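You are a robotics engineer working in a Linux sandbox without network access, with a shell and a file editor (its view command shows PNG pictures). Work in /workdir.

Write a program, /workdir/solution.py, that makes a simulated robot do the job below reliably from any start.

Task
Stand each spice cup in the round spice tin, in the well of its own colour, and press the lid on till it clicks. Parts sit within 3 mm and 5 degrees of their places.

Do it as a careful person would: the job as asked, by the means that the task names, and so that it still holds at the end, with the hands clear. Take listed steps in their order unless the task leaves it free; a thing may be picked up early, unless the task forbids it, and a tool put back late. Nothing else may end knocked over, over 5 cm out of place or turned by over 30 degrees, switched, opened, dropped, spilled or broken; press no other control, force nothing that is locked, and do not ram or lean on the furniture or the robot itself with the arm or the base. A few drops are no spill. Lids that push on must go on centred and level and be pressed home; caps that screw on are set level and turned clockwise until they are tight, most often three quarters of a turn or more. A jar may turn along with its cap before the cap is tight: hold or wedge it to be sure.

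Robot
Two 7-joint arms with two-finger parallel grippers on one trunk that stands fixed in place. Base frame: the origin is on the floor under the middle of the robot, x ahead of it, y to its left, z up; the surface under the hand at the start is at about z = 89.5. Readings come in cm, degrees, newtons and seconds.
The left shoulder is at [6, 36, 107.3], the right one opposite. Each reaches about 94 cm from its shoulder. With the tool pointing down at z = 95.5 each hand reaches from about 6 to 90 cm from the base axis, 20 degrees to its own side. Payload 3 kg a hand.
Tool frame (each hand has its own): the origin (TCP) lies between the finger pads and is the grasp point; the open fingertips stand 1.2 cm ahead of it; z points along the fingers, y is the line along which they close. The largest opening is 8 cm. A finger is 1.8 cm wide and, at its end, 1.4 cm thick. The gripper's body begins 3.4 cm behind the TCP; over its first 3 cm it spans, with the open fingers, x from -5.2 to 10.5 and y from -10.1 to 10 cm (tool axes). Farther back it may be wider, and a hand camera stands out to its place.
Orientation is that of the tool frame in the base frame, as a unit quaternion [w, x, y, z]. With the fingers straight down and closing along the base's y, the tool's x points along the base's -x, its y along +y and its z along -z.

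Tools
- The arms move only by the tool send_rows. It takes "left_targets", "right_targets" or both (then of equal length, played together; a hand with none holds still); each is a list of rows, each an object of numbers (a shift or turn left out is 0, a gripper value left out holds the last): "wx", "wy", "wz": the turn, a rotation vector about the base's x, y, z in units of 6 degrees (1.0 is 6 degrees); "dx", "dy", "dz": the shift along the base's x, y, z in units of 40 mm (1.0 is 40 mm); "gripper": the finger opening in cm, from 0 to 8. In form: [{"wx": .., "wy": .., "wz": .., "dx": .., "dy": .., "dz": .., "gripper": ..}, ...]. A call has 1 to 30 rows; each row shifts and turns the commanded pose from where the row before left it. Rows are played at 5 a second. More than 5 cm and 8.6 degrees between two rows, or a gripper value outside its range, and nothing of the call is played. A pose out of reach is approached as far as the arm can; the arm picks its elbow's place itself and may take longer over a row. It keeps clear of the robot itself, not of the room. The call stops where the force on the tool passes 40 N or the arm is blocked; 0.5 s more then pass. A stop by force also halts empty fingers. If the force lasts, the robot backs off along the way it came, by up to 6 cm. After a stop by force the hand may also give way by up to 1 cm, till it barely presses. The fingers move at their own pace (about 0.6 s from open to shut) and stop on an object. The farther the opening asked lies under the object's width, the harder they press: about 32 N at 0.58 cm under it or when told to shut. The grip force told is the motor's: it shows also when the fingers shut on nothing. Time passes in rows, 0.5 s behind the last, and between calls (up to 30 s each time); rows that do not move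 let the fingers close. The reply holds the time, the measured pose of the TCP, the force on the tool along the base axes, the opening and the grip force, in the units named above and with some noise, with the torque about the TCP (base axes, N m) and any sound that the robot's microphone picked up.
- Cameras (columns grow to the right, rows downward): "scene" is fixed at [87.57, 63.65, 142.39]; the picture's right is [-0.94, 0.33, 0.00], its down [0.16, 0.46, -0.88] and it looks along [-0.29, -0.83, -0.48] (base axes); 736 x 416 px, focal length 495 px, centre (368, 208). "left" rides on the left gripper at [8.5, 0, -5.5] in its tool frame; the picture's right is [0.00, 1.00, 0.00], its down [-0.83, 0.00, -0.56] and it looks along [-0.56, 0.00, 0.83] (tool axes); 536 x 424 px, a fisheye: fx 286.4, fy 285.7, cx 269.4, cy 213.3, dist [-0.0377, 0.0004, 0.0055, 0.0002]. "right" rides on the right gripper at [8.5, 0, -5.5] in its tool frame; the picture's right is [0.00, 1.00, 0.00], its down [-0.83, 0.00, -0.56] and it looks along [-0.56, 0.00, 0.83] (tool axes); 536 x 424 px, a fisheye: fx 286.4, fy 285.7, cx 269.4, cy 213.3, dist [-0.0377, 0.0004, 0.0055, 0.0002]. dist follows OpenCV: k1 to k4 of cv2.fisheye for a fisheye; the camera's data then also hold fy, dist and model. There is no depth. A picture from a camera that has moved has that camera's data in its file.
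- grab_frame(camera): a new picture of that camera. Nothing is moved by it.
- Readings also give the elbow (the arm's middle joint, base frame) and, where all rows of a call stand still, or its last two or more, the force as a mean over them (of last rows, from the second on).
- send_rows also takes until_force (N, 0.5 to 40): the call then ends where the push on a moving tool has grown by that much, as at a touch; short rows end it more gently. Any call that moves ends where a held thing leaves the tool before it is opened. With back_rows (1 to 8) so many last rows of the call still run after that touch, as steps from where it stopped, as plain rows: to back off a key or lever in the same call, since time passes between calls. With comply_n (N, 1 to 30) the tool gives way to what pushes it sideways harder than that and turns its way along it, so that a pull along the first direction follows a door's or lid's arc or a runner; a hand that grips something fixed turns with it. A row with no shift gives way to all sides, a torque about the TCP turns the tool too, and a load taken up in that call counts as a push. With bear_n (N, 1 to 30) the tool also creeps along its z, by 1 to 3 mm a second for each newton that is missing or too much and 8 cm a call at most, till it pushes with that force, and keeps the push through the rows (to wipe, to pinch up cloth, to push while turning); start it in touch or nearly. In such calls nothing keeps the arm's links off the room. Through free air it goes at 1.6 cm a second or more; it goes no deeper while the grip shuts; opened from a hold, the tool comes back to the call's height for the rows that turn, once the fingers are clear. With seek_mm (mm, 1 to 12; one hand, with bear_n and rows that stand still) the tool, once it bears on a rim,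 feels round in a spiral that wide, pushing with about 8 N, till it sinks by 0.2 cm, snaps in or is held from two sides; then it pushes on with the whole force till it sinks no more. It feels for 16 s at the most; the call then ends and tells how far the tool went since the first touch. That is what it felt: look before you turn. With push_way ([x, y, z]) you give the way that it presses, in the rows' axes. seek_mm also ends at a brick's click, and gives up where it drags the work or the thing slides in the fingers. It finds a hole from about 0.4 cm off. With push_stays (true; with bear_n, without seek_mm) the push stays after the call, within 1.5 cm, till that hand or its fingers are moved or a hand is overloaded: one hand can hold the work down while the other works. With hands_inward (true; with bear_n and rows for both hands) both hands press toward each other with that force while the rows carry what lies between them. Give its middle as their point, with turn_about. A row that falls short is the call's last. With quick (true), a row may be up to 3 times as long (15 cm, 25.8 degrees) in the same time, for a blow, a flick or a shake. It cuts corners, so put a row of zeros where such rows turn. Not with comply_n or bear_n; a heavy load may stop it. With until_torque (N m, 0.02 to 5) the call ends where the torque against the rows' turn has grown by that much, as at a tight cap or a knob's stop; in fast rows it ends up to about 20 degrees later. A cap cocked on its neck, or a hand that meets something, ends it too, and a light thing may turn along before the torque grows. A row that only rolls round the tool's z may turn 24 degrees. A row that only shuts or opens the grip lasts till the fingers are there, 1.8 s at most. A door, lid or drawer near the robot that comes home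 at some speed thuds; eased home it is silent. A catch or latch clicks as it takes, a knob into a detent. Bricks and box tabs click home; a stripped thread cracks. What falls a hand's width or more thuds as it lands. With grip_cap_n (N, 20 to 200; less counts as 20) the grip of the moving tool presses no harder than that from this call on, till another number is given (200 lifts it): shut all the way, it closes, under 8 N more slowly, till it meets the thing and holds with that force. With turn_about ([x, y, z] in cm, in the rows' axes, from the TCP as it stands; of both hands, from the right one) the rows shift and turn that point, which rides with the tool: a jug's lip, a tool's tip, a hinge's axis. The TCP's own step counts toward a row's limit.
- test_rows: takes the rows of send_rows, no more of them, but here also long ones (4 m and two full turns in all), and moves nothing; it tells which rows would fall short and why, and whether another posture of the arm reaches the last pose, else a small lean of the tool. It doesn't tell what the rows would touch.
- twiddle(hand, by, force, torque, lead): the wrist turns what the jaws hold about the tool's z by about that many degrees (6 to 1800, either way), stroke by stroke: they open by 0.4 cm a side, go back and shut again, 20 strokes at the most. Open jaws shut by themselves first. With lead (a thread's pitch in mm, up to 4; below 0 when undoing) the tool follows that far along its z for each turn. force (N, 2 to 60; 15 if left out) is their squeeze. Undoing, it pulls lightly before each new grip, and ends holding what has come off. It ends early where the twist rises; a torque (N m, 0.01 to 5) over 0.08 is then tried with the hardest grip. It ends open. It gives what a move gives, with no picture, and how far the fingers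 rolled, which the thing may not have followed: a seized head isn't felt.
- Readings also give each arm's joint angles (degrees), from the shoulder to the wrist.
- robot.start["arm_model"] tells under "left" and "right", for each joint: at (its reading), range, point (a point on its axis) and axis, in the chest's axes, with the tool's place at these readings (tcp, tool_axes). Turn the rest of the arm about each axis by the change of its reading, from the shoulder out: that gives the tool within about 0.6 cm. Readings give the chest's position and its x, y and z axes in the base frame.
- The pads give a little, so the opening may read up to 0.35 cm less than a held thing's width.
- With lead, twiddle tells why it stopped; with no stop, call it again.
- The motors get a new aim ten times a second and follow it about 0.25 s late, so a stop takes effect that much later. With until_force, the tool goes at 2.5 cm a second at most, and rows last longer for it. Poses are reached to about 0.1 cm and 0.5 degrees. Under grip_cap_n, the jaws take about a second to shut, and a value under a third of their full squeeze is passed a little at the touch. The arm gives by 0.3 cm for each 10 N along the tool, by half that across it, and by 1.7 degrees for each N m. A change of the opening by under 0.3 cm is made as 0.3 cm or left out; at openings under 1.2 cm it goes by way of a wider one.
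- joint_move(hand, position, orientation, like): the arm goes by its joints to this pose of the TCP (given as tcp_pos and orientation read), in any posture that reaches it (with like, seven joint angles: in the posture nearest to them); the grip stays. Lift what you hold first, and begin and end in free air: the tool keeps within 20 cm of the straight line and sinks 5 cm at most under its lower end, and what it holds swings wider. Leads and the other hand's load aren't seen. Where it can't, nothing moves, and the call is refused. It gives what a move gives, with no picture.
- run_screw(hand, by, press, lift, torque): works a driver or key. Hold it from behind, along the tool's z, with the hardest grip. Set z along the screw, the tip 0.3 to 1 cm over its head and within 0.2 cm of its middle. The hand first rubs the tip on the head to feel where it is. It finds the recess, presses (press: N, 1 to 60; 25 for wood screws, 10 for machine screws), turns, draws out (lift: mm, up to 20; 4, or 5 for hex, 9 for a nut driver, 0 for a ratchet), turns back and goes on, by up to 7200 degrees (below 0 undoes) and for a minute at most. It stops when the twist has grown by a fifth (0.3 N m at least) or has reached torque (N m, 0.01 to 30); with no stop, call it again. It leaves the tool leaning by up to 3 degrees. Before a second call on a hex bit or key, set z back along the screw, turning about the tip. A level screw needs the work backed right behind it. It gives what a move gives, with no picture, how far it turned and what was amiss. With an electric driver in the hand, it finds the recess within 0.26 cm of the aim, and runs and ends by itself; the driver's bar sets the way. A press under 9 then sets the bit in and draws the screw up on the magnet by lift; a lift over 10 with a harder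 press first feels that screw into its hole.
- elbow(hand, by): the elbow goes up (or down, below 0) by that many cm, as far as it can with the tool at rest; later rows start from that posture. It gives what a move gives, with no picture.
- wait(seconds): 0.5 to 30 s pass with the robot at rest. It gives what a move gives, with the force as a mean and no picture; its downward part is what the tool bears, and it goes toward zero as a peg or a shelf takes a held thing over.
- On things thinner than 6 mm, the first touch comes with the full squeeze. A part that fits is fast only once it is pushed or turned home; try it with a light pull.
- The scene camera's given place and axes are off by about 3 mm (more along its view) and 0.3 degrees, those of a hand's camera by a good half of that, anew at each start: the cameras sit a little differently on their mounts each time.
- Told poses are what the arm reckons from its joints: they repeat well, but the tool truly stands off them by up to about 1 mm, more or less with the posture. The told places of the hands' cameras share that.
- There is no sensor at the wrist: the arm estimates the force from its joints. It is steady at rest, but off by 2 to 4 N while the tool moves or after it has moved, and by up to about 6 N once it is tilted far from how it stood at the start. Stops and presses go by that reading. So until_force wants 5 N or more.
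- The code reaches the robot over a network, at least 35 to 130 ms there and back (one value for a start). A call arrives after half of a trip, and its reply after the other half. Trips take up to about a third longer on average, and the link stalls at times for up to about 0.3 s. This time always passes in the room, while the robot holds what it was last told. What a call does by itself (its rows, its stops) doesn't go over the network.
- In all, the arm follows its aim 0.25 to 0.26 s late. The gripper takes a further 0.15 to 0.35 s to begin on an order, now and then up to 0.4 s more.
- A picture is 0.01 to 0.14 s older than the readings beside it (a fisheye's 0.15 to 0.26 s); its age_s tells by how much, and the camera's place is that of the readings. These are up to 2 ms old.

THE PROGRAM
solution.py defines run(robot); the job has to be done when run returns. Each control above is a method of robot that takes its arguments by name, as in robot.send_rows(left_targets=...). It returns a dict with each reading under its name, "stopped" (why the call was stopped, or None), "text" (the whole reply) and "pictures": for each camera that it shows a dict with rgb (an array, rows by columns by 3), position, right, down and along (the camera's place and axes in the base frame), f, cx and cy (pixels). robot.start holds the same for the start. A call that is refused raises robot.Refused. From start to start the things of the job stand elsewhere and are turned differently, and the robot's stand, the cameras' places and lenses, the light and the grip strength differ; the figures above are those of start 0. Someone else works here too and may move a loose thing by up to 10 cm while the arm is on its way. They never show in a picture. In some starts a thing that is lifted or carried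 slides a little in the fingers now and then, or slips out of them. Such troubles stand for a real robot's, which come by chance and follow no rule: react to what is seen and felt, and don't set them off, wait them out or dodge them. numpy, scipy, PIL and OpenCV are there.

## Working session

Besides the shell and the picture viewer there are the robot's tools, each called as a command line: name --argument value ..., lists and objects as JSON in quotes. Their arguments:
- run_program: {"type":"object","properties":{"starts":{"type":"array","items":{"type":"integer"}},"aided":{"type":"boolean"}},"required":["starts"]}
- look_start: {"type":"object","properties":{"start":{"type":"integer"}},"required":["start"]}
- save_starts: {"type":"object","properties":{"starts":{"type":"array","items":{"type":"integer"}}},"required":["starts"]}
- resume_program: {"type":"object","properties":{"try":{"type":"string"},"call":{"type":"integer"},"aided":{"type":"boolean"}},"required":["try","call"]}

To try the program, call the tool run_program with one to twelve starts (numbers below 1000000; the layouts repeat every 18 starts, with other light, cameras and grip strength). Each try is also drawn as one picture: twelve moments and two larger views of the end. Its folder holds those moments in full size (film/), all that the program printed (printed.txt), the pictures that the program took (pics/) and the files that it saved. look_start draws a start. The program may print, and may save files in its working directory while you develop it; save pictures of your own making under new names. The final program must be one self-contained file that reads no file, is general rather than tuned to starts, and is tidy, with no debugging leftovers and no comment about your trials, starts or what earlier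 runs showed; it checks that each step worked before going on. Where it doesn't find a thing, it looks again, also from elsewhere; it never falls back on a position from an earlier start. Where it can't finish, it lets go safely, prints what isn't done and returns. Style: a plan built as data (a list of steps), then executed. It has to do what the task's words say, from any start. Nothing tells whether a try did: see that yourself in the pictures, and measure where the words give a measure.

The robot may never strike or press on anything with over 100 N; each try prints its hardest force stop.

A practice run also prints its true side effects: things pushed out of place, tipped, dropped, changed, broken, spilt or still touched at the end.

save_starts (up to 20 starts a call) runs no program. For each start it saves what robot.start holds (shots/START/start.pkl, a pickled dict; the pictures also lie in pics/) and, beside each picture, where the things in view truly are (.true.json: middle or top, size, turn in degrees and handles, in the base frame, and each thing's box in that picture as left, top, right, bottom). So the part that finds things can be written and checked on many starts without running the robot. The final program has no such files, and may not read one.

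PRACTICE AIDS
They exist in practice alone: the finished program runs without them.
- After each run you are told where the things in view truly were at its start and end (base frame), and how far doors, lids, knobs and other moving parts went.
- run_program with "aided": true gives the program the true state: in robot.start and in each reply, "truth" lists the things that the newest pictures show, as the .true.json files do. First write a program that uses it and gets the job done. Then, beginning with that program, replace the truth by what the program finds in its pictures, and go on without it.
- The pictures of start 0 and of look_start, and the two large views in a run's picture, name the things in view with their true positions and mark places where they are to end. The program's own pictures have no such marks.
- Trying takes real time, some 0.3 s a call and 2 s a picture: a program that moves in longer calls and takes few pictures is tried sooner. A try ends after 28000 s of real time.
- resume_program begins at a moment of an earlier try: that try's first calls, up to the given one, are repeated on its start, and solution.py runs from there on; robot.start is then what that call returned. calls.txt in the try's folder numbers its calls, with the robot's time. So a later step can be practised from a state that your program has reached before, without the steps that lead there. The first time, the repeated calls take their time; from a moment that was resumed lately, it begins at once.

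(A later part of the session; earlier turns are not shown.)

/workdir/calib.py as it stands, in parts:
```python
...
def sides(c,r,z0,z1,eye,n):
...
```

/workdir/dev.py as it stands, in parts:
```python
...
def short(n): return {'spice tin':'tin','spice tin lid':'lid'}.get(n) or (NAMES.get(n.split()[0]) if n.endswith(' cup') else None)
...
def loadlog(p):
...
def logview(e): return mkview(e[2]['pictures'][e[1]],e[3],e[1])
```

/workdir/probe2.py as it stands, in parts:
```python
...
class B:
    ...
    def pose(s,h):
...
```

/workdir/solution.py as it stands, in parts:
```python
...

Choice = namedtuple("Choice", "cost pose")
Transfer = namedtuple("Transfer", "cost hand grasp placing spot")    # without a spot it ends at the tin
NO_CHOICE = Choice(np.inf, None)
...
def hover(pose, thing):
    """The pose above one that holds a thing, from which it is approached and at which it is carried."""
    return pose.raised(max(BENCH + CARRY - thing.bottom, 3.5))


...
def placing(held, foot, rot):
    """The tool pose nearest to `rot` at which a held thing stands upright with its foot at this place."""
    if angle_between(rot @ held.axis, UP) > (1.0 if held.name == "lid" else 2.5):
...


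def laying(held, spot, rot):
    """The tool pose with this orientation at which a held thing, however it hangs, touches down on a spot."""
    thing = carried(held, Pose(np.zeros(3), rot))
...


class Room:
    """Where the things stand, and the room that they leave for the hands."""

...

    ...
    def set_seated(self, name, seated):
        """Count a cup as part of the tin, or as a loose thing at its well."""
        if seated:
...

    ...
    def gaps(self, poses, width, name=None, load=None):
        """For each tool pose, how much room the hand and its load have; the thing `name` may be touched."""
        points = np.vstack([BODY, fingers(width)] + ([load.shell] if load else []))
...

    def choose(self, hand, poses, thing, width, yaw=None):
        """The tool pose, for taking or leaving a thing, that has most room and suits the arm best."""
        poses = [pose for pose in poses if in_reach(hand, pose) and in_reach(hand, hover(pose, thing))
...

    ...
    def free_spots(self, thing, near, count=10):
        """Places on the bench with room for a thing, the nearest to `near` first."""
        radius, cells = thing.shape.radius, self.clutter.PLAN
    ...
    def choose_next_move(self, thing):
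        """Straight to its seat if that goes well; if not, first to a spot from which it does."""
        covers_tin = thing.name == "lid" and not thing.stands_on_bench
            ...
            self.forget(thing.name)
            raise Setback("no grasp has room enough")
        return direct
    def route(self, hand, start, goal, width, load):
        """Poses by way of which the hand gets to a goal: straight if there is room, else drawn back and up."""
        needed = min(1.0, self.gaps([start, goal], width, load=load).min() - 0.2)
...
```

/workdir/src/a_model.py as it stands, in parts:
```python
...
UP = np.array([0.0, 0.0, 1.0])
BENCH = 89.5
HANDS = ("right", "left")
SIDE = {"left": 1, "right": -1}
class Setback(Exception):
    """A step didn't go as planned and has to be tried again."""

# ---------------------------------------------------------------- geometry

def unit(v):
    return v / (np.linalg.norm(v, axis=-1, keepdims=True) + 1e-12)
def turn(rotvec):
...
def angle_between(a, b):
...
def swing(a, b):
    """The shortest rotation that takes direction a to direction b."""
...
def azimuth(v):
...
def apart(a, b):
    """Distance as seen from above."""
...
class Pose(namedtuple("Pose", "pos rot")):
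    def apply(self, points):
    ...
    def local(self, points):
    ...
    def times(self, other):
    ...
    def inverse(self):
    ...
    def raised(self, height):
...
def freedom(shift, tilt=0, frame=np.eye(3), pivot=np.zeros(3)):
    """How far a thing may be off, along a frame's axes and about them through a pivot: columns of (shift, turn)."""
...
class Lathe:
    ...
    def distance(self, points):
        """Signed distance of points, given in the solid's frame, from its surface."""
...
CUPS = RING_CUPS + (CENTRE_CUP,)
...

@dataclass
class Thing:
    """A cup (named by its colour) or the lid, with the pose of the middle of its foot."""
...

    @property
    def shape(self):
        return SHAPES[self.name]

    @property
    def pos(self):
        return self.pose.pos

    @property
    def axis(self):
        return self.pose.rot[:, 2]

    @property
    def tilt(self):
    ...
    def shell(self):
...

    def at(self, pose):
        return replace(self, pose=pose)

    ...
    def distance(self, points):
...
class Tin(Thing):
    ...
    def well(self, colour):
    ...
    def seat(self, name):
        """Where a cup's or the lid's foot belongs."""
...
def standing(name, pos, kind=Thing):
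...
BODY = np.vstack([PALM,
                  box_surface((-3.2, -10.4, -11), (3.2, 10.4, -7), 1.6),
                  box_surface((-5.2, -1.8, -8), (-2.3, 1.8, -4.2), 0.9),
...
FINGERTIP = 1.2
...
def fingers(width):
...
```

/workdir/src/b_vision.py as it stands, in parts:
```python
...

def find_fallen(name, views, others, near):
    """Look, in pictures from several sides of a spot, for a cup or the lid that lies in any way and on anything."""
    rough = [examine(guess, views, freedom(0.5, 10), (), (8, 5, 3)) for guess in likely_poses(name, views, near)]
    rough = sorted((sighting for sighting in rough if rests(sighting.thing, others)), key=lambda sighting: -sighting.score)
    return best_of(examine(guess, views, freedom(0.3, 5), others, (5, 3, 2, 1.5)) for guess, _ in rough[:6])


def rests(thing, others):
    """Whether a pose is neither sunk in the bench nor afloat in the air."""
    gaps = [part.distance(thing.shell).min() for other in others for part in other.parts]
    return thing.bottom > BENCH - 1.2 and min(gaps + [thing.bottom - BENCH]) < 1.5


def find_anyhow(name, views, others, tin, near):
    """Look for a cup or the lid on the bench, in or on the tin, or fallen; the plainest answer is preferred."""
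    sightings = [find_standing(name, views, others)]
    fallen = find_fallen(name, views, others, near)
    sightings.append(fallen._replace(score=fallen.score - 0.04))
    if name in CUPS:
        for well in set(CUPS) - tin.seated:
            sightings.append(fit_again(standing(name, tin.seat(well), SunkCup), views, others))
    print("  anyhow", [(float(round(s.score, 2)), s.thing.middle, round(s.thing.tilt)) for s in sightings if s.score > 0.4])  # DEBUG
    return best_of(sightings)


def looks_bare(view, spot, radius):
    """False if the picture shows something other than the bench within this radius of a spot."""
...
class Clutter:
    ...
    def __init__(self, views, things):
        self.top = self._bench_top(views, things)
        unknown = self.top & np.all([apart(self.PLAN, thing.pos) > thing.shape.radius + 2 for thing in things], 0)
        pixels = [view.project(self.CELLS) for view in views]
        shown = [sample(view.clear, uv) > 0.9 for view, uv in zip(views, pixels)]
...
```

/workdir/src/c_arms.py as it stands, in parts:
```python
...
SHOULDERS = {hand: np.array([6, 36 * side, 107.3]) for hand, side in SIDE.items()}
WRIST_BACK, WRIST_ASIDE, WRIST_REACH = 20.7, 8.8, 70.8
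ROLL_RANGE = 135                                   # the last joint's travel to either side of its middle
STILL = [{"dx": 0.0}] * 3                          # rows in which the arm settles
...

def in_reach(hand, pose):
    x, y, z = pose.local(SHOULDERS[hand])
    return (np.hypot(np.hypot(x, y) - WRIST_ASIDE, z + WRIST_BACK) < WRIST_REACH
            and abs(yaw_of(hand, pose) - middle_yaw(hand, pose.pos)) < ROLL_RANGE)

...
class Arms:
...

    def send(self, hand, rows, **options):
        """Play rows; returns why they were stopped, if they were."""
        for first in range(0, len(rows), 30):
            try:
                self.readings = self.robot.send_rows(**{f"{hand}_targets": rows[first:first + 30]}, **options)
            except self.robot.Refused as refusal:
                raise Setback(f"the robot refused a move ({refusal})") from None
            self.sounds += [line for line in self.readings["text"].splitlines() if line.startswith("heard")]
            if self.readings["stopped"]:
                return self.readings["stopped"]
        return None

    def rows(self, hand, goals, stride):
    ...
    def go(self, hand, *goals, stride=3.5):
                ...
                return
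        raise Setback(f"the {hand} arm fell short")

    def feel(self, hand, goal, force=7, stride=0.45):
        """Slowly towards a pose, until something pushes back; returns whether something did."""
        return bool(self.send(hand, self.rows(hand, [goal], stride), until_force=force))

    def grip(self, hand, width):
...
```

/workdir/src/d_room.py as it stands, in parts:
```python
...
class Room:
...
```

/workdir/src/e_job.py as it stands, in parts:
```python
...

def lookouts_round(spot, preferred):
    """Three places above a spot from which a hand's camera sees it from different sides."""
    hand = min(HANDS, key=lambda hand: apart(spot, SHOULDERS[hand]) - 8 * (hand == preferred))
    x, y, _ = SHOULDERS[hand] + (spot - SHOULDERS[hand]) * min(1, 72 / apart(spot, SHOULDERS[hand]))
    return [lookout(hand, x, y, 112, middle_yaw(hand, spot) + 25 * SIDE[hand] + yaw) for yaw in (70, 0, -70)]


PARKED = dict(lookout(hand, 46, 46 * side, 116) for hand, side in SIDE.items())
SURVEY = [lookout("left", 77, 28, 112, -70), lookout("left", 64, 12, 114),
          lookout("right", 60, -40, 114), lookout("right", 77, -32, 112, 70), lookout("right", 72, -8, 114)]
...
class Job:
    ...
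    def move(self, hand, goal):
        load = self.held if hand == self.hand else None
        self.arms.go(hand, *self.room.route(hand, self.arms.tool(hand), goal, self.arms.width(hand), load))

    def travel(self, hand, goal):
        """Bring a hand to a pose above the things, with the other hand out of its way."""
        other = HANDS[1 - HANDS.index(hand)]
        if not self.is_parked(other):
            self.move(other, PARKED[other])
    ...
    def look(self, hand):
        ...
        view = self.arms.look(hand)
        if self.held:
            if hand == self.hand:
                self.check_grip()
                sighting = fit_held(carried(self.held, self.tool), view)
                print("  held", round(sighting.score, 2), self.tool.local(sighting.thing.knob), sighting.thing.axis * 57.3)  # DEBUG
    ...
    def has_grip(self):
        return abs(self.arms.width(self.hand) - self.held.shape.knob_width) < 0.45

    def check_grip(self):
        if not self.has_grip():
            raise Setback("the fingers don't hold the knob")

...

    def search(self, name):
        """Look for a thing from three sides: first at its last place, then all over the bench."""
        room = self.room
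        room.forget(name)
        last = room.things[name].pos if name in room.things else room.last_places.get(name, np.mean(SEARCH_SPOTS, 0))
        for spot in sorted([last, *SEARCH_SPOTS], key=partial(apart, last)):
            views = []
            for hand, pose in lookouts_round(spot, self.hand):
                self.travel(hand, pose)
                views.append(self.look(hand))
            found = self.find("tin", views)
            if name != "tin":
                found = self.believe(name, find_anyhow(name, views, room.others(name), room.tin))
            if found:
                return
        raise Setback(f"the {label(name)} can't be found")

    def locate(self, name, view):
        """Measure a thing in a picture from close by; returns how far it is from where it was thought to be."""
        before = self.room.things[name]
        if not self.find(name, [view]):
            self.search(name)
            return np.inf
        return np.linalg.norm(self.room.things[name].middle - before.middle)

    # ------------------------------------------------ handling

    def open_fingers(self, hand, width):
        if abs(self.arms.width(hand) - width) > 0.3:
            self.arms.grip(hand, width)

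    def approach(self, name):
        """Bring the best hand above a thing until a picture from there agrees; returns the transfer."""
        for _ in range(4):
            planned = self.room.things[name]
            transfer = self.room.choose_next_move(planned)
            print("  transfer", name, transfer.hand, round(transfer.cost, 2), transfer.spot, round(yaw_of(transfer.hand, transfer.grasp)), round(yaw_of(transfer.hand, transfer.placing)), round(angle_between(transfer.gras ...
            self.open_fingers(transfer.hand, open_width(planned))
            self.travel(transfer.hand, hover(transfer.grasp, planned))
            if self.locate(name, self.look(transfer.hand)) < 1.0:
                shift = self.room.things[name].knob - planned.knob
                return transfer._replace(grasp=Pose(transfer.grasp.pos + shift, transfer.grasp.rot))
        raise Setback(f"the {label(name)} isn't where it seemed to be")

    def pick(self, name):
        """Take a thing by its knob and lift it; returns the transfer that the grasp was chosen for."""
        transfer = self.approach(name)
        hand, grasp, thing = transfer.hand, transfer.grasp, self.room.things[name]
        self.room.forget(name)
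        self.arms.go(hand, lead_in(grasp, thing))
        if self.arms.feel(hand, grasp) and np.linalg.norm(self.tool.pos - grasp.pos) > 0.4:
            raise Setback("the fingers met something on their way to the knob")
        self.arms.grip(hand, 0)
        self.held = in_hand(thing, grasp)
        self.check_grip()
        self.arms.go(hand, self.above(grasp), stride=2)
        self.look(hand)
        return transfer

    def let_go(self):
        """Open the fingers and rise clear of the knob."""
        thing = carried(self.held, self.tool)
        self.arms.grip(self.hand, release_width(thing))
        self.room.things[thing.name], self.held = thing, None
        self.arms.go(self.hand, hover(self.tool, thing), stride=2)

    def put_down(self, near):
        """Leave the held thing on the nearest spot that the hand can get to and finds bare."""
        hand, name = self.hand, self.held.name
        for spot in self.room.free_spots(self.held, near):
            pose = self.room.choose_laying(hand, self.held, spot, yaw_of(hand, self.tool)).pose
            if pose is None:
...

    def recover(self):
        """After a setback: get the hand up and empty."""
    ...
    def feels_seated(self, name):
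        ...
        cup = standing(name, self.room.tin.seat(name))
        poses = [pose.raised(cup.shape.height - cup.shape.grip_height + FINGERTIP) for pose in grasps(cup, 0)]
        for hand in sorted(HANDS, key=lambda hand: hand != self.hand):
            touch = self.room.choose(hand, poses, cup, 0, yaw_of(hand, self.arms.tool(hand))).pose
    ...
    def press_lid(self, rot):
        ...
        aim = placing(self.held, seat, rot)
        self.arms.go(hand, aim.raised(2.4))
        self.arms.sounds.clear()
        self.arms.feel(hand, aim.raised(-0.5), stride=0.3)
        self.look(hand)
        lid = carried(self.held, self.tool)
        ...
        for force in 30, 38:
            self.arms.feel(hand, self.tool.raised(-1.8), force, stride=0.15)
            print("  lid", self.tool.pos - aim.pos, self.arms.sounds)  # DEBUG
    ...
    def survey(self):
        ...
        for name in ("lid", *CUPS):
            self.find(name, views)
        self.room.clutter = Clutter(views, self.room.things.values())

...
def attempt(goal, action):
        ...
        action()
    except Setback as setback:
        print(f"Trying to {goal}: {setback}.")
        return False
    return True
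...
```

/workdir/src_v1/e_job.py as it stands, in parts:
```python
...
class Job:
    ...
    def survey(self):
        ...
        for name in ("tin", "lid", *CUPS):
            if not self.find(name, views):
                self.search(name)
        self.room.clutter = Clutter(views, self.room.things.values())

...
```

```bash
cd /workdir && cp -r src src_v2 && python - <<'E'
import re
def sub(path, old, new):
    s=open(path).read(); assert s.count(old)==1,(path,old,s.count(old)); open(path,'w').write(s.replace(old,new))
A,B,C,D,E_='src/a_model.py','src/b_vision.py','src/c_arms.py','src/d_room.py','src/e_job.py'
sub(A,'''    @property
    def middle(self):
        return self.pos + self.axis * self.shape.height / 2

    @property
    def knob(self):
        return self.pos + self.axis * self.shape.grip_height
''','''    @property
    def middle(self):
        return self.on_axis(self.shape.height / 2)

    @property
    def knob(self):
        return self.on_axis(self.shape.grip_height)

    @property
    def span(self):
        """Its width between the fingers."""
        return self.shape.knob_width
''')
sub(A,'''    def at(self, pose):
''','''    def on_axis(self, height):
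        return self.pos + height * self.axis

    def at(self, pose):
''')
sub(A,'''@dataclass
class Tin(Thing):''','''class ClaspedCup(Thing):
    """A cup that is taken across its body, because its knob can't be got at."""

    @property
    def span(self):
        return 2 * self.shape.radius


@dataclass
class Tin(Thing):''')

s=open(B).read()
a=s.index('def find_fallen'); b=s.index('def looks_bare')
s=s[:a]+'''def find_fallen(name, views, others, near):
    """Look, in pictures from several sides of a spot, for a cup or the lid that lies in any way and on anything."""
    def weighed(guess, *fitting):
        thing, score = examine(guess, views, *fitting)
        return Sighting(thing, (score - 0.03 - 0.13 * thing.tilt / 180) * rests(thing, others))

    rough = [weighed(guess, freedom(0.5, 10), (), (8, 5, 3)) for guess in likely_poses(name, views, near)]
    rough.sort(key=lambda sighting: -sighting.score)
    return best_of(weighed(guess, freedom(0.3, 5), others, (5, 3, 2, 1.5)) for guess, _ in rough[:6])


def rests(thing, others):
    """Whether a thing can stay in a pose: not sunk in the bench, afloat in the air or poised on its knob."""
    gaps = [part.distance(thing.shell).min() for other in others for part in other.parts]
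    return thing.bottom > BENCH - 1.0 and min(gaps + [thing.bottom - BENCH]) < 1.2 and thing.tilt < 160


def find_anyhow(name, views, others, tin, near):
    """Sightings of a cup or the lid: standing on the bench, fallen near a spot, or in one of the free wells."""
    wells = [tin.seat(well) for well in CUPS if name in CUPS and well not in tin.seated]
    return [find_standing(name, views, others), find_fallen(name, views, others, near),
            *(fit_again(standing(name, well, SunkCup), views, others) for well in wells if apart(well, near) < 15)]


'''+s[b:]
s=s.replace('''        self.top = self._bench_top(views, things)
        unknown = self.top & np.all(''','''        top = self._bench_top(views, things)
        self.inland = ndimage.distance_transform_edt(top) - ndimage.distance_transform_edt(~top)
        unknown = top & np.all(''')
s+='''
    def rules_out(self, point):
        """Whether a point is inside something else, or well beyond the bench's top."""
        inland = self.inland.flat[apart(self.PLAN, point).argmin()]
        return self.distance(point[None])[0] < 0.5 or inland < -5
'''
open(B,'w').write(s)

sub(C,'WRIST_BACK, WRIST_ASIDE, WRIST_REACH = 20.7, 8.8, 70.8\n','WRIST_BACK, WRIST_ASIDE = 20.7, 8.8\nWRIST_NEAREST, WRIST_FARTHEST = 34.0, 70.8         # from the shoulder\n')
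sub(C,'''    return (np.hypot(np.hypot(x, y) - WRIST_ASIDE, z + WRIST_BACK) < WRIST_REACH
''','''    return (WRIST_NEAREST < np.hypot(np.hypot(x, y) - WRIST_ASIDE, z + WRIST_BACK) < WRIST_FARTHEST
''')
sub(C,'''def in_reach(hand, pose):''','''def lean_of(pose):
    return angle_between(pose.rot[:, 2], -UP)


def in_reach(hand, pose):''')
sub(C,'''    def send(self, hand, rows, **options):
        """Play rows; returns why they were stopped, if they were."""
        for first in range(0, len(rows), 30):
            try:
                self.readings = self.robot.send_rows(**{f"{hand}_targets": rows[first:first + 30]}, **options)
            except self.robot.Refused as refusal:
                raise Setback(f"the robot refused a move ({refusal})") from None
            self.sounds += [line for line in self.readings["text"].splitlines() if line.startswith("heard")]
            if self.readings["stopped"]:
                return self.readings["stopped"]
        return None
''','''    def call(self, control, **arguments):
        """Make a move; returns why it was stopped, if it was."""
        try:
            self.readings = control(**arguments)
        except self.robot.Refused as refusal:
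            raise Setback(f"the robot refused a move ({refusal})") from None
        self.sounds += [line for line in self.readings["text"].splitlines() if line.startswith("heard")]
        return self.readings["stopped"]

    def send(self, hand, rows, **options):
        for first in range(0, len(rows), 30):
            stopped = self.call(self.robot.send_rows, **{f"{hand}_targets": rows[first:first + 30]}, **options)
            if stopped:
                return stopped
        return None
''')
sub(C,'''    def feel(self, hand, goal, force=7, stride=0.45):
        """Slowly towards a pose, until something pushes back; returns whether something did."""
        return bool(self.send(hand, self.rows(hand, [goal], stride), until_force=force))
''','''    def feel(self, hand, *goals, force=7, stride=0.45):
        """Slowly by way of some poses, until something pushes back; returns whether something did."""
        return bool(self.send(hand, self.rows(hand, goals, stride), until_force=force))
''')
open(C,'a').write('''
    def untwist(self, hand):
        """An arm whose shoulder has wound up goes high up and from there, by its joints, to its first posture."""
        start, tool = self.robot.start, self.tool(hand)
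        if abs(self.readings[f"{hand}_joint angles"][2]) > 65:
            self.send(hand, self.rows(hand, [tool.raised(max(BENCH + 28 - tool.pos[2], 0))], 3.5))
            if self.tool(hand).pos[2] > BENCH + 24:
                self.call(self.robot.joint_move, hand=hand, position=start[f"{hand}_tcp_pos"],
                          orientation=start[f"{hand}_orientation"], like=start[f"{hand}_joint angles"])
''')
E
python - <<'E'
import pickle,glob
for f in sorted(glob.glob('/workdir/shots/*/start.pkl')):
    s=pickle.load(open(f,'rb')); print(f.split('/')[-2],s['left_tcp_pos'],s['right_tcp_pos'],type(s['left_joint angles']),s['left_orientation'])
E
```

```text
0 [55.82, 23.73, 116.54] [62.85, -28.34, 124.59] <class 'list'> [0.0, 0.0, 1.0, 0.0]
1 [58.87, 27.13, 117.6] [60.78, -23.26, 115.88] <class 'list'> [0.0, 0.001, 1.0, -0.001]
10 [58.53, 11.62, 118.81] [53.94, -33.36, 114.01] <class 'list'> [0.0, 0.001, 1.0, 0.0]
11 [51.57, 24.24, 122.39] [57.33, -25.79, 115.35] <class 'list'> [0.0, 0.0, 1.0, 0.0]
12 [52.12, 25.6, 121.08] [61.71, -23.92, 113.96] <class 'list'> [0.0, -0.001, 1.0, 0.0]
13 [49.41, 16.34, 124.02] [50.26, -33.71, 114.34] <class 'list'> [0.0, 0.0, 1.0, 0.0]
14 [53.14, 13.6, 121.84] [53.77, -31.61, 119.77] <class 'list'> [0.0, 0.0, 1.0, 0.0]
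15 [64.32, 22.81, 123.59] [51.23, -20.05, 115.22] <class 'list'> [0.001, 0.001, 1.0, 0.0]
16 [48.63, 22.5, 115.1] [54.89, -28.13, 120.97] <class 'list'> [-0.001, 0.001, 1.0, -0.001]
17 [54.98, 22.05, 118.0] [66.8, -20.28, 115.77] <class 'list'> [0.0, 0.0, 1.0, 0.0]
2 [45.67, 16.35, 124.68] [49.07, -25.91, 115.25] <class 'list'> [0.0, 0.0, 1.0, 0.0]
3 [64.1, 26.56, 117.67] [63.96, -26.45, 119.44] <class 'list'> [0.0, 0.0, 1.0, 0.0]
4 [56.1, 21.41, 121.95] [47.77, -24.76, 119.99] <class 'list'> [0.0, 0.0, 1.0, 0.0]
5 [47.19, 29.87, 114.77] [49.81, -18.57, 118.15] <class 'list'> [0.001, -0.001, 1.0, 0.0]
6 [58.09, 37.18, 115.88] [62.51, -15.55, 124.38] <class 'list'> [0.0, 0.0, 1.0, 0.0]
7 [56.04, 28.25, 116.16] [50.2, -16.25, 120.96] <class 'list'> [0.0, 0.0, 1.0, 0.0]
8 [51.58, 26.53, 114.05] [63.62, -22.88, 122.73] <class 'list'> [0.001, 0.0, 1.0, -0.001]
9 [47.43, 26.61, 121.03] [53.76, -18.58, 123.77] <class 'list'> [0.0, -0.001, 1.0, 0.0]
```

```bash
cd /workdir && cat > src/d_room.py <<'E'


# ---------------------------------------------------------------- choosing grasps and ways

CARRY = 7.3                                        # height above the bench at which a thing's foot is carried
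YAWS = np.arange(0, 360, 10)
TILTS = (0, 10, -10, 18, -18, 26, -26, 34, -34, 45, -45, 55, -55)
MOST_LEAN = 66                                     # of the fingers, from straight down
RIGHTS_ITSELF = 38                                 # a cup that is let go with less tilt falls onto its foot
RELAY_COST, LYING_COST = 3.0, 8.0

Choice = namedtuple("Choice", "cost pose")
Transfer = namedtuple("Transfer", "cost hand thing grasp placing spot")    # without a spot it ends at the tin
NO_CHOICE = Choice(np.inf, None)
NO_TRANSFER = Transfer(np.inf, None, None, None, None, None)


def cheapest(options, default):
    return min(options, key=lambda option: option.cost, default=default)


def open_width(thing):
    """The opening with which a thing is approached: narrower where the tin's wall and other cups may be near."""
    return thing.span + (2.1 if thing.stands_on_bench or thing.name == "lid" else 1.3)


def release_width(thing):
    return thing.span + 0.95


def hover(pose, thing):
    """The pose above one that holds a thing, from which it is approached and at which it is carried."""
    heights = thing.shell[:, 2]
    return pose.raised(max(BENCH + CARRY - heights.min(), heights.max() + 2.8 - pose.pos[2], 3.5))


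def lead_in(pose):
    """The pose from which the open fingers slide past the two sides of a thing, as steeply as they can."""
    closing = pose.rot[:, 1]
    return Pose(pose.pos + 2.8 * unit(UP - closing * closing[2]), pose.rot)


def grasps(thing, tilt, height=None, back=0.0):
    """Tool poses all round a thing, at this tilt to its axis, and at its knob unless a height is given."""
    if height is None:                             # leaning fingers take it higher, so that their tips stay off the rim
        height = thing.shape.grip_height + np.interp(abs(tilt), (0, 10, 26, 40), (0, 0.14, 0.27, 0.3))
    rots = [swing(UP, thing.axis) @ tool_rot(azimuth(thing.axis) + yaw, tilt) for yaw in YAWS]
    poses = [Pose(thing.on_axis(height) - back * rot[:, 2], rot) for rot in rots]
    return poses if thing.distance(poses[0].apply(BODY)).min() > 0.5 else []


def rescue_grasps(thing):
    """All ways to take a thing that has fallen: a cost, the thing as it is taken, and the tool's poses."""
    plain, clasped = Thing(thing.name, thing.pose), ClaspedCup(thing.name, thing.pose)
    for tilt in sorted(range(-168, 181, 12), key=abs):
        cost = min(max(tilt - 35, -55 - tilt, 0) / 25, 1.7) ** 2    # for the tilt left when it is set down
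        if abs(tilt) <= (36 if thing.name == "lid" else 100):
            yield cost, plain, grasps(thing, tilt)
        for height in (0.9, 1.6, 2.3) if thing.name in CUPS else ():
            for back in 0.0, 0.6:
                yield cost + 0.3 + 0.6 * back + 0.3 * abs(height - 1.6), clasped, grasps(thing, tilt, height, back)


def in_hand(thing, tool):
    return thing.at(tool.inverse().times(thing.pose))


def carried(held, tool):
    return held.at(tool.times(held.pose))


def placing(held, foot, rot):
    """The tool pose nearest to `rot` at which a held thing stands upright with its foot at this place."""
    if angle_between(rot @ held.axis, UP) > (1.0 if held.name == "lid" else 2.5):
        rot = swing(rot @ held.axis, UP) @ rot
    return Pose(foot - rot @ held.pos, rot)


def laying(held, spot, rot):
    """The tool pose with this orientation at which a held thing, however it hangs, touches down on a spot."""
    thing = carried(held, Pose(np.zeros(3), rot))
    return Pose(spot - [*thing.middle[:2], thing.bottom], rot)


class Room:
    """Where the things stand, and the room that they leave for the hands."""

    def __init__(self):
        self.things = {}                           # the tin, the lid and the loose cups, as far as they are found
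        self.last_places = {}                      # where those that have gone missing were last
        self.clutter = None
        self.shunned = []                          # tool poses that are better not tried a second time

    @property
    def tin(self):
        return self.things["tin"]

    def others(self, name):
        return [thing for thing in self.things.values() if thing.name != name]

    def forget(self, name):
        if name != "tin" and name in self.things:
            self.last_places[name] = self.things.pop(name).middle

    def is_seated(self, name):
        return "tin" in self.things and name in self.tin.seated

    def set_seated(self, name, seated):
        """Count a cup as part of the tin, or as a loose thing at its well."""
        if seated:
            self.things.pop(name, None)
        else:
            self.things[name] = standing(name, self.tin.seat(name), SunkCup)
        self.things["tin"] = replace(self.tin, seated=self.tin.seated | {name} if seated else self.tin.seated - {name})

    def likeliest(self, sightings):
        """The best sighting, with those marked down that lie inside something else."""
        return best_of(Sighting(thing, score - 0.3 * bool(self.clutter and self.clutter.rules_out(thing.middle)))
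                       for thing, score in sightings if thing)

    def distance(self, points, things):
        gaps = self.clutter.distance(points) if self.clutter else np.full(points.shape[:-1], 99.0)
        for part in (part for thing in things for part in thing.parts):
            near = (apart(points, part.middle) < part.shape.radius + 5) & (points[..., 2] < part.middle[2] + 9)
            gaps[near] = np.minimum(gaps[near], part.distance(points[near]))
        return gaps

    def gaps(self, poses, width, name=None, load=None):
        """For each tool pose, how much room the hand and its load have; the thing `name` may be touched."""
        points = np.vstack([BODY, fingers(width)] + ([load.shell] if load else []))
        points = np.stack([pose.apply(points) for pose in poses])
        gaps = np.minimum(self.distance(points, self.others(name)), points[..., 2] - BENCH)
        body, tips = gaps[:, :len(BODY)].min(1), gaps[:, len(BODY):].min(1)
        return np.minimum((body - 0.5) / 1.6, tips)     # the body's shape is known less well

    def distaste(self, pose):
        return sum(1.5 * np.exp(-(apart(pose.pos, other.pos) / 3) ** 2 - (np.linalg.norm(pose.rot - other.rot) / 0.6) ** 2)
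                   for other in self.shunned)

    def choose(self, hand, poses, thing, width, yaw=None, squeeze_in=False):
        """The tool pose, for taking or leaving a thing, that has most room and suits the arm best."""
        poses = [pose for pose in poses
                 if lean_of(pose) < MOST_LEAN and in_reach(hand, pose) and in_reach(hand, hover(pose, thing))]
        if not poses:
            return NO_CHOICE
        ways = [poses, [lead_in(pose) for pose in poses], [pose.raised(4) for pose in poses]]
        gaps = np.min([self.gaps(way, width, thing.name) for way in ways], 0)
        yaws = np.array([yaw_of(hand, pose) for pose in poses])
        weight, least = (5.0, -0.3) if squeeze_in else (1.8, 0.1)
        costs = (weight * np.maximum(1 - gaps, 0) ** 2
                 + ((yaws - middle_yaw(hand, thing.pos) - 25 * SIDE[hand]) / 130) ** 2
                 + (0 if yaw is None else abs(yaws - yaw) / 150)
                 + [(lean_of(pose) / 50) ** 2 + self.distaste(pose) for pose in poses])
        return cheapest((Choice(cost, pose) for cost, pose, gap in zip(costs, poses, gaps) if gap > least), NO_CHOICE)

    def choose_placing(self, hand, held, foot, yaw=None):
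        level = swing(DOWN @ held.axis, UP) @ DOWN if angle_between(DOWN @ held.axis, UP) > 2.5 else DOWN
        poses = [placing(held, foot, turn(angle * UP) @ level) for angle in YAWS]
        return self.choose(hand, poses, standing(held.name, foot), release_width(held), yaw)

    def choose_laying(self, hand, held, spot, yaw=None):
        """A way to leave a held thing on a spot: upright, or so that it rights itself, or else on its side."""
        best = self.choose_placing(hand, held, spot, yaw)
        for lean in TILTS:
            poses = [laying(held, spot, tool_rot(angle, lean)) for angle in YAWS]
            thing = carried(held, poses[0])
            cost = 1 + (thing.tilt / 25) ** 2 if thing.tilt < RIGHTS_ITSELF else LYING_COST + (thing.tilt / 40 - 2) ** 2
            if cost < best.cost:
                choice = self.choose(hand, poses, thing, release_width(held), yaw)
                best = cheapest([best, Choice(cost + choice.cost, choice.pose)], best)
        return best

    def choose_transfer(self, thing, spot=None):
        """The best hand and grasp to bring a standing thing to a spot on the bench, or else to its seat in the tin."""
        best = NO_TRANSFER
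        for tilt in TILTS:
            for hand in HANDS:
                cost = (tilt / 10) ** 2 * (0.55 if spot is None else 0.1) + 0.3 * HANDS.index(hand)
                if cost >= best.cost:
                    continue
                grasp = self.choose(hand, grasps(thing, tilt), thing, open_width(thing))
                if grasp.pose:
                    foot = self.tin.seat(thing.name) if spot is None else spot
                    place = self.choose_placing(hand, in_hand(thing, grasp.pose), foot, yaw_of(hand, grasp.pose))
                    transfer = Transfer(cost + grasp.cost + place.cost, hand, thing, grasp.pose, place.pose, spot)
                    best = cheapest([best, transfer], best)
        return best

    def choose_rescue(self, thing):
        """The best hand and grasp to lift a fallen thing, so as to set it down on the robot's side of the tin."""
        best = NO_TRANSFER
        for cost, taken, poses in rescue_grasps(thing):
            for hand in HANDS if cost < best.cost else ():
                grasp = self.choose(hand, poses, taken, open_width(taken), squeeze_in=True)
                spot = thing.middle + 12 * unit((SHOULDERS[hand] - thing.middle) * [1, 1, 0])
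                best = cheapest([best, Transfer(cost + grasp.cost, hand, taken, grasp.pose, None, spot)], best)
        return best

    def free_spots(self, thing, near, count=10):
        """Places on the bench with room for a thing, the nearest to `near` first."""
        radius, cells = thing.shape.radius, self.clutter.PLAN
        room = np.min([self.clutter.distance(cells + UP)]
                      + [apart(cells, other.pos) - other.shape.radius for other in self.others(thing.name)], 0) - radius
        costs = apart(cells, near) + 3 * np.maximum(5 - room, 0)
        costs[(self.clutter.inland <= radius) | (room <= 1.5)] = np.inf
        for _ in range(count):
            if np.isfinite(costs.min()):
                spot = cells[np.unravel_index(costs.argmin(), costs.shape)]
                costs[apart(cells, spot) < 6] = np.inf
                yield spot

    def choose_relay(self, thing):
        """Straight to its seat if that goes well; if not, first to a spot from which it does."""
        direct = self.choose_transfer(thing)
        if direct.cost < RELAY_COST + 2:
            return direct
        for spot in self.free_spots(thing, np.array([self.tin.pos[0] - 5, 0, BENCH])):
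            first = self.choose_transfer(thing, spot)
            if first.cost + RELAY_COST < direct.cost:
                second = self.choose_transfer(standing(thing.name, spot))
                if first.cost + RELAY_COST + second.cost < direct.cost:
                    return first
        return direct

    def choose_next_move(self, thing):
        transfer = self.choose_relay(thing) if thing.stands_on_bench else NO_TRANSFER
        if transfer.hand is None:
            transfer = self.choose_rescue(thing)
        if transfer.hand is None:
            self.forget(thing.name)
            raise Setback("no grasp has room enough")
        return transfer

    def route(self, hand, start, goal, width, load):
        """Poses by way of which the hand gets to a goal: straight if there is room, else drawn back and up."""
        needed = min(1.0, self.gaps([start, goal], width, load=load).min() - 0.2)
        options = []
        for back, rise in (0, 0), (4, 0), (0, 3), (8, 3), (0, 8), (14, 8), (22, 12):
            ends = [Pose(pose.pos + back * unit((SHOULDERS[hand] - pose.pos) * [1, 1, 0]) + rise * UP, pose.rot)
                    for pose in (start, goal)] if back or rise else []
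            poses = [start, *ends, goal]
            path = [pose for a, b in zip(poses, poses[1:]) for pose in straight_path(hand, a, b, 1.5)]
            lack = needed - self.gaps(path, width, load=load).min()
            options.append(Choice(max(lack, 0) + 0.1 * sum(not in_reach(hand, pose) for pose in path[3:-3]), poses[1:]))
            if options[-1].cost == 0:
                break
        return cheapest(options, NO_CHOICE).pose
E
cat > t_rescue.py <<'E'
from t_cases import *
F=pickle.load(open('true_fits.pkl','rb'))
def go(i):
    c=C[i]; views,tin,others=setup(c)
    L=loadlog(c['run']); T0={}
    sv=[logview(L[k]) for k in (0,1,3,4,5,6,7)]
    for e in L[:8]:
        for t in e[2].get('truth') or []:
            if short(t['name']): T0[short(t['name'])]=t
    R=Room(); R.clutter=Clutter(sv,[standing(n,[*t['centre'][:2],BENCH]) for n,t in T0.items()])
    R.things={t.name:t for t in others}; th=Thing(c['name'],Pose(*F[i])); R.things[th.name]=th
    out=f'{i:2d} {th.name:7s} tilt {th.tilt:3.0f} r {apart(th.middle,tin.pos):4.1f} z {th.middle[2]-BENCH:.1f} seated {len(tin.seated)}'
    for k in range(3):
        t0=time.time()
        try: t=R.choose_next_move(th)
        except Setback as e: return out+' NONE'
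        held=in_hand(t.thing,t.grasp)
        out+=f"\n     {t.hand[0]} {type(t.thing).__name__[:5]} cost {t.cost:.1f} lean {lean_of(t.grasp):.0f} rel {angle_between(held.axis,-UP):.0f} h {th.pose.local(t.grasp.pos)[2]:.1f} gap {R.gaps([t.grasp],open_width(t.thing),th.name)[0]:.2f} {time.time()-t0:.1f}s"
        if t.spot is None: break
        t0=time.time()
        for n,spot in enumerate(R.free_spots(held,t.spot)):
            ch=R.choose_laying(t.hand,held,spot,yaw_of(t.hand,t.grasp))
            if ch.pose: break
        else: return out+' NOSPOT'
        th=carried(held,ch.pose)
        out+=f" -> spot{n} {spot[:2]} cost {ch.cost:.1f} lean {lean_of(ch.pose):.0f} tilt {th.tilt:.0f} {time.time()-t0:.1f}s"
        if th.tilt<RIGHTS_ITSELF: break
        ax=unit(th.axis*[1,1,0]); th=Thing(th.name,Pose(spot+th.shape.radius*UP-2.45*ax,swing(UP,ax))); R.things[th.name]=th
    return out
if __name__=='__main__':
    cv2.setNumThreads(1)
    with Pool(2) as p:
        for r in p.imap(go,list(map(int,sys.argv[1:])) or sorted(F)): print(r)
E
OMP_NUM_THREADS=1 timeout 550 python t_rescue.py
```

```text
 0 red     tilt  91 r 11.4 z 1.8 seated 3
     r Clasp cost 2.0 lean 43 rel 48 h 2.0 gap 0.75 1.7s -> spot0 [56. -7.] cost 2.9 lean 26 tilt 22 0.6s
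 1 green   tilt   2 r  5.7 z 3.3 seated 4
     r Thing cost 0.1 lean 2 rel 0 h 4.6 gap 1.03 1.6s -> spot0 [56. -7.] cost 0.2 lean 0 tilt 0 0.1s
 2 orange  tilt  70 r  1.6 z 3.5 seated 5
     r Thing cost 6.6 lean 14 rel 60 h 4.8 gap -0.13 3.9s -> spot0 [56. -7.] cost 1.5 lean 60 tilt 0 0.2s
 3 red     tilt   2 r 11.9 z 2.2 seated 0
     r Thing cost 0.3 lean 2 rel 0 h 4.5 gap 1.14 0.2s
 4 purple  tilt   1 r  3.4 z 3.5 seated 1
     r Thing cost 0.0 lean 1 rel 0 h 4.6 gap 1.17 1.1s -> spot0 [ 56. -38.] cost 0.0 lean 0 tilt 0 0.1s
 5 blue    tilt 137 r  5.9 z 2.3 seated 1
     r Clasp cost 6.2 lean 19 rel 156 h 0.4 gap 0.34 7.5s -> spot0 [ 55. -13.] cost 9.9 lean 45 tilt 111 0.5s
     r Clasp cost 2.1 lean 12 rel 84 h 1.7 gap 0.88 2.1s -> spot0 [ 55. -13.] cost 4.7 lean 55 tilt 29 0.4s
 6 green   tilt   2 r 11.8 z 2.2 seated 1
     r Thing cost 1.2 lean 2 rel 0 h 4.5 gap 1.09 0.8s
 7 yellow  tilt 143 r  5.8 z 4.3 seated 2
     r Clasp cost 7.8 lean 18 rel 144 h 0.4 gap 0.13 5.6s -> spot0 [ 55. -13.] cost 9.1 lean 34 tilt 110 0.4s
     r Clasp cost 2.2 lean 12 rel 84 h 1.7 gap 0.89 1.7s -> spot0 [ 55. -13.] cost 4.6 lean 55 tilt 29 0.3s
 8 white   tilt  90 r 14.7 z 2.3 seated 3
     l Thing cost 0.7 lean 18 rel 72 h 4.9 gap 0.85 1.6s -> spot0 [55. -6.] cost 3.0 lean 55 tilt 17 0.2s
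 9 orange  tilt   5 r  6.7 z 7.8 seated 4
     r Thing cost 0.0 lean 5 rel 0 h 4.5 gap 3.29 1.1s -> spot0 [ 56. -38.] cost 0.0 lean 0 tilt 0 0.1s
10 red     tilt  92 r 13.0 z 1.4 seated 1
     r Clasp cost 4.8 lean 8 rel 84 h 1.7 gap 0.50 4.5s -> spot0 [ 78. -25.] cost 8.2 lean 0 tilt 84 0.5s
     r Clasp cost 3.2 lean 6 rel 84 h 1.6 gap 0.92 1.6s -> spot0 [ 75. -31.] cost 8.4 lean 10 tilt 94 0.7s
     r Thing cost 1.9 lean 18 rel 72 h 4.8 gap 0.91 1.3s -> spot0 [ 75. -31.] cost 4.6 lean 55 tilt 17 0.7s
11 blue    tilt  91 r  4.0 z 2.9 seated 1
     r Clasp cost 4.5 lean 7 rel 84 h 2.4 gap 0.43 7.0s -> spot0 [55. -7.] cost 4.2 lean 55 tilt 29 0.5s
12 white   tilt   3 r 12.0 z 1.6 seated 1
     l Thing cost 0.8 lean 3 rel 0 h 4.6 gap 1.13 0.6s
13 green   tilt   1 r 14.9 z 1.5 seated 1
     l Thing cost 0.5 lean 1 rel 0 h 4.6 gap 1.14 0.4s
14 orange  tilt  91 r  0.9 z 2.8 seated 3
     l Thing cost 8.5 lean 7 rel 84 h 4.8 gap -0.19 3.4s -> spot0 [55.  4.] cost 3.8 lean 55 tilt 29 0.3s
15 blue    tilt   1 r  6.0 z 2.4 seated 0
     r Thing cost 1.6 lean 1 rel 0 h 4.5 gap 0.43 1.0s
16 black   tilt   6 r  2.7 z 3.4 seated 4
     r Thing cost 0.0 lean 6 rel 0 h 4.6 gap 1.29 1.5s -> spot0 [ 56. -18.] cost 0.0 lean 0 tilt 0 0.1s
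17 yellow  tilt  91 r 12.1 z 1.8 seated 4
     l Clasp cost 1.6 lean 19 rel 72 h 1.8 gap 0.95 1.3s -> spot0 [60. 10.] cost 4.6 lean 45 tilt 27 0.9s
18 orange  tilt  44 r  5.6 z 4.8 seated 4
     r Thing cost 0.9 lean 15 rel 48 h 4.9 gap 0.70 2.4s -> spot0 [ 56. -18.] cost 1.8 lean 34 tilt 14 0.7s
19 red     tilt   0 r 13.1 z 2.0 seated 4
     r Thing cost 0.7 lean 0 rel 0 h 4.6 gap 1.41 0.6s
20 yellow  tilt   1 r 15.0 z 2.0 seated 5
     r Thing cost 1.2 lean 1 rel 0 h 4.6 gap 1.56 0.8s
21 orange  tilt  25 r  6.0 z 6.9 seated 5
     r Thing cost 0.0 lean 4 rel 24 h 4.8 gap 2.21 0.8s -> spot0 [ 56. -18.] cost 0.2 lean 24 tilt 0 0.1s
```

```bash
cd /workdir && python - <<'E'
def sub(path, old, new):
    s=open(path).read(); assert s.count(old)==1,(path,old,s.count(old)); open(path,'w').write(s.replace(old,new))
def between(path, a, b, new):
    s=open(path).read(); i=s.index(a); j=s.index(b,i); open(path,'w').write(s[:i]+new+s[j:])
A,B,C,D,J='src/a_model.py','src/b_vision.py','src/c_arms.py','src/d_room.py','src/e_job.py'
sub(C,'''def lean_of(pose):''','''def within(hand, pos, distance):
    """A place, drawn towards a hand's shoulder if it is farther from it than this."""
    return pos + max(apart(pos, SHOULDERS[hand]) - distance, 0) * unit((SHOULDERS[hand] - pos) * [1, 1, 0])


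def lean_of(pose):''')
sub(D,'''so as to set it down on the robot's side of the tin."""''','''so as to set it down where the arm works well."""''')
sub(D,'''                spot = thing.middle + 12 * unit((SHOULDERS[hand] - thing.middle) * [1, 1, 0])
''','''                spot = within(hand, thing.middle, 58)
''')
sub(D,'''        costs = apart(cells, near) + 3 * np.maximum(5 - room, 0)
''','''        costs = apart(cells, near) + 3 * np.maximum(5 - room, 0) + 2 * np.maximum(8 - self.clutter.inland, 0)
''')
between(J,'def lookouts_round','PARKED =','''def lookouts_round(spot, preferred):
    """Three places above a spot from which a hand's camera sees it from different sides."""
    hand = min(HANDS, key=lambda hand: apart(spot, SHOULDERS[hand]) - 8 * (hand == preferred))
    middle, yaw = within(hand, spot, 72), azimuth(spot - SHOULDERS[hand])
    places = middle + np.array([[1, 10, 0], [-9, 0, 0], [1, -10, 0]]) @ turn(yaw * UP).T
    return [lookout(hand, x, y, 111, yaw) for x, y, _ in places]


''')
sub(J,'''        self.arms.go(hand, *self.room.route(hand, self.arms.tool(hand), goal, self.arms.width(hand), load))
''','''        try:
            self.arms.go(hand, *self.room.route(hand, self.arms.tool(hand), goal, self.arms.width(hand), load))
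        except OutOfReach:
            self.room.shunned.append(goal)
            raise
''')
sub(A,'''

# ---------------------------------------------------------------- geometry''','''

class OutOfReach(Setback):
    """An arm didn't get to a pose."""


# ---------------------------------------------------------------- geometry''')
sub(C,'raise Setback(f"the {hand} arm fell short")','raise OutOfReach(f"the {hand} arm fell short")')
sub(J,'self.held.shape.knob_width) < 0.45','self.held.span) < 0.45')
sub(J,'''raise Setback("the fingers don't hold the knob")''','''raise Setback(f"the fingers don't hold the {label(self.held.name)}")''')
between(J,'    def search(self, name):','    # ------------------------------------------------ handling','''    def search(self, name):
        """Look for a thing from three sides: first at its last place, then all over the bench."""
        room = self.room
        room.forget(name)
        last = room.things[name].pos if name in room.things else room.last_places.get(name, np.mean(SEARCH_SPOTS, 0))
        spots, visited = sorted([last, *SEARCH_SPOTS], key=partial(apart, last)), []
        while spots:
            visited.append(spots.pop(0))
            views = []
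            for hand, pose in lookouts_round(visited[-1], self.hand):
                self.travel(hand, pose)
                views.append(self.look(hand))
            found = self.find("tin", views)
            if name != "tin":
                sighting = room.likeliest(find_anyhow(name, views, room.others(name), room.tin, visited[-1]))
                thing = sighting.thing
                print("  anyhow", round(sighting.score, 2), thing and (thing.middle, round(thing.tilt)))  # DEBUG
                unsure = sighting.score > 0.35 and (sighting.score < SURE or not thing.stands_on_bench)
                if unsure and apart(visited, thing.middle).min() > 7:
                    spots.insert(0, thing.middle)  # it is worth a look from closer by
                    continue
                found = self.believe(name, sighting)
            if found:
                return
        raise Setback(f"the {label(name)} can't be found")

    def locate(self, name, view):
        """Measure a thing in a picture from close by; returns how far it is from where it was thought to be."""
        before = self.room.things[name]
        if not self.find(name, [view]):
            self.search(name)
            return np.inf
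        after = self.room.things[name]
        return np.linalg.norm([after.pos - before.pos, after.knob - before.knob], axis=1).max()

''')
between(J,'    def approach(self, name):','    def recover(self):','''    def approach(self, name):
        """Bring the best hand above a thing until a picture from there agrees; returns the transfer."""
        for _ in range(4):
            transfer = self.room.choose_next_move(self.room.things[name])
            hand, planned, grasp = transfer.hand, transfer.thing, transfer.grasp
            print("  transfer", name, hand, type(planned).__name__, round(transfer.cost, 2), transfer.spot, round(yaw_of(hand, grasp)), "lean", round(lean_of(grasp)), "rel", round(angle_between(planned.axis, -grasp.rot[:, 2])), "gap", self.room.gaps([grasp], open_width(planned), name))  # DEBUG
            self.open_fingers(hand, open_width(planned))
            self.travel(hand, hover(grasp, planned))
            if self.locate(name, self.look(hand)) < 1.0:
                height = planned.pose.local(grasp.pos)[2]
                shift = self.room.things[name].on_axis(height) - planned.on_axis(height)
                return transfer._replace(thing=planned.at(Pose(planned.pos + shift, planned.pose.rot)),
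                                         grasp=Pose(grasp.pos + shift, grasp.rot))
        raise Setback(f"the {label(name)} isn't where it seemed to be")

    def pick(self, name):
        """Take a thing and lift it; returns the transfer that the grasp was chosen for."""
        transfer = self.approach(name)
        hand, thing, grasp = transfer.hand, transfer.thing, transfer.grasp
        self.room.forget(name)
        if not thing.stands_on_bench:
            self.room.shunned.append(grasp)
        self.arms.feel(hand, lead_in(grasp), grasp)
        if np.linalg.norm(self.tool.pos - grasp.pos) > (0.4 if thing.stands_on_bench else 0.9):
            raise Setback(f"the fingers met something on their way to the {label(name)}")
        self.arms.grip(hand, 0)
        self.held = in_hand(thing, grasp)
        self.check_grip()
        self.arms.go(hand, self.above(grasp), stride=2)
        self.look(hand)
        return transfer

    def let_go(self):
        """Open the fingers and rise clear."""
        thing = carried(self.held, self.tool)
        self.arms.grip(self.hand, release_width(thing))
        self.room.things[thing.name], self.held = Thing(thing.name, thing.pose), None
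        self.arms.go(self.hand, hover(self.tool, thing), stride=2)

    def put_down(self, near):
        """Leave the held thing on the nearest spot that is bare, and where it will stand if there is one."""
        hand, name = self.hand, self.held.name
        options = [(spot, *self.room.choose_laying(hand, self.held, spot, yaw_of(hand, self.tool)))
                   for spot in self.room.free_spots(self.held, near)]
        for spot, cost, pose in sorted(options, key=lambda option: option[1] > LYING_COST):
            if pose is None:
                continue
            self.travel(hand, self.above(pose))
            if not looks_bare(self.look(hand), spot, self.held.shape.radius + 0.5):
                continue
            pose = laying(self.held, spot, pose.rot)
            print("  lay", spot, round(cost, 1), round(lean_of(pose)), round(carried(self.held, pose).tilt))  # DEBUG
            self.arms.feel(hand, self.above(pose), pose.raised(-1.2))
            self.check_grip()
            if self.tool.pos[2] < pose.pos[2] + 1.3:
                self.let_go()
                if self.room.things[name].tilt < RIGHTS_ITSELF:
                    self.room.things[name] = standing(name, spot)
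                else:
                    self.room.forget(name)
                return
            self.arms.go(hand, self.above(pose), stride=2)
        raise Setback("there is no room to put it down")

''')
sub(J,'''        if self.held:
            self.put_down(self.tool.pos)

''','''        self.arms.untwist(self.hand)
        if self.held:
            self.put_down(self.tool.pos)

''')
sub(J,'''        poses = [pose.raised(cup.shape.height - cup.shape.grip_height + FINGERTIP) for pose in grasps(cup, 0)]
''','''        poses = grasps(cup, 0, cup.shape.height + FINGERTIP)
''')
sub(J,'''        self.arms.go(hand, aim.raised(2.4))
        self.arms.sounds.clear()
        self.arms.feel(hand, aim.raised(-0.5), stride=0.3)
''','''        self.arms.go(hand, self.above(aim))
        self.arms.sounds.clear()
        self.arms.feel(hand, aim.raised(-0.5), stride=0.3)
''')
sub(J,'self.tool.raised(-1.8), force, stride=0.15)','self.tool.raised(-1.8), force=force, stride=0.15)')
sub(J,'''            self.find(name, views)
        self.room.clutter''','''            if not self.find(name, views):
                attempt(f"find the {label(name)}", partial(self.search, name))
        self.room.clutter''')
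sub(J,'''    except Setback as setback:
        print(f"Trying to {goal}: {setback}.")
''','''    except (Setback, ArithmeticError, LookupError, ValueError, cv2.error) as setback:
        if not isinstance(setback, Setback): import traceback; print("CRASH", traceback.format_exc())  # DEBUG
        print(f"Trying to {goal}: {setback}.")
''')
sub('tail_inject.py','self.held.shape.knob_width','self.held.span')
E
sed -i 's/_P=0.5/_P=0.4/' tail_inject.py; python mk.py tail_log.py tail_inject.py && OMP_NUM_THREADS=1 timeout 400 python t_plan.py 8 11 2>&1 | tail -30
```

```text
1627 lines
== 8 [ 62.5 -11.1  89.5]
blue    [56.9  3.9] right 0.3 None yaw 60 30 tilt -0 gap 1.2 0.7 0.7s
green   [58.4 11.4] right 0.6 None yaw 60 100 tilt -0 gap 3.0 0.7 0.9s
purple  [72.2  5. ] left 0.9 None yaw -50 -50 tilt 10 gap 1.0 1.0 1.0s
black   [ 81.8 -16.9] right 1.5 None yaw 30 70 tilt 10 gap 1.7 0.4 0.3s
red     [79.9 -3.4] right 5.0 None yaw -20 40 tilt 18 gap 0.1 0.3 0.6s
orange  [70.2 16.6] left 0.4 None yaw -40 -40 tilt -0 gap 2.9 0.9 0.2s
yellow  [62.1 29. ] left 1.9 None yaw -30 -20 tilt 10 gap 3.4 0.3 0.3s
white   [77.6 29.7] left 1.4 None yaw -30 -40 tilt -0 gap 3.3 0.3 0.5s
lid     [ 64.3 -35.3] right 0.0 None yaw 20 20 tilt -0 gap 2.1 1.3 0.2s
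== 11 [ 73.4 -10.9  89.5]
blue    [67.8  3.7] right 0.4 None yaw 50 20 tilt -0 gap 1.2 0.7 0.2s
green   [64.3 11.3] right 0.4 None yaw 60 90 tilt -0 gap 1.8 0.7 0.2s
black   [74.2 10.5] right 2.6 None yaw 50 70 tilt 18 gap 2.1 0.5 0.6s
yellow  [67.9 19.8] right 3.1 None yaw 60 -20 tilt 18 gap 2.2 0.6 0.5s
purple  [82.5  7.9] left 0.5 [70.   5.  89.5] yaw -30 -30 tilt 10 gap 1.5 1.5 1.3s
purple  [70.  5.] right 1.5 None yaw 50 90 tilt -0 gap 1.2 0.2 0.7s
red     [ 92.5 -17.6] right 2.6 [70.   5.  89.5] yaw 30 -10 tilt 34 gap 1.0 1.0 1.3s
red     [70.  5.] right 1.0 None yaw 50 50 tilt -0 gap 1.2 0.2 0.6s
orange  [77.4 17.9] left 2.4 None yaw -30 -30 tilt 18 gap 2.4 0.9 0.4s
white   [71.5 29.7] left 1.4 None yaw -30 -30 tilt -0 gap 3.3 0.2 0.4s
lid     [ 77.  -33.9] right 0.0 None yaw 20 20 tilt -0 gap 2.1 1.3 0.2s
```

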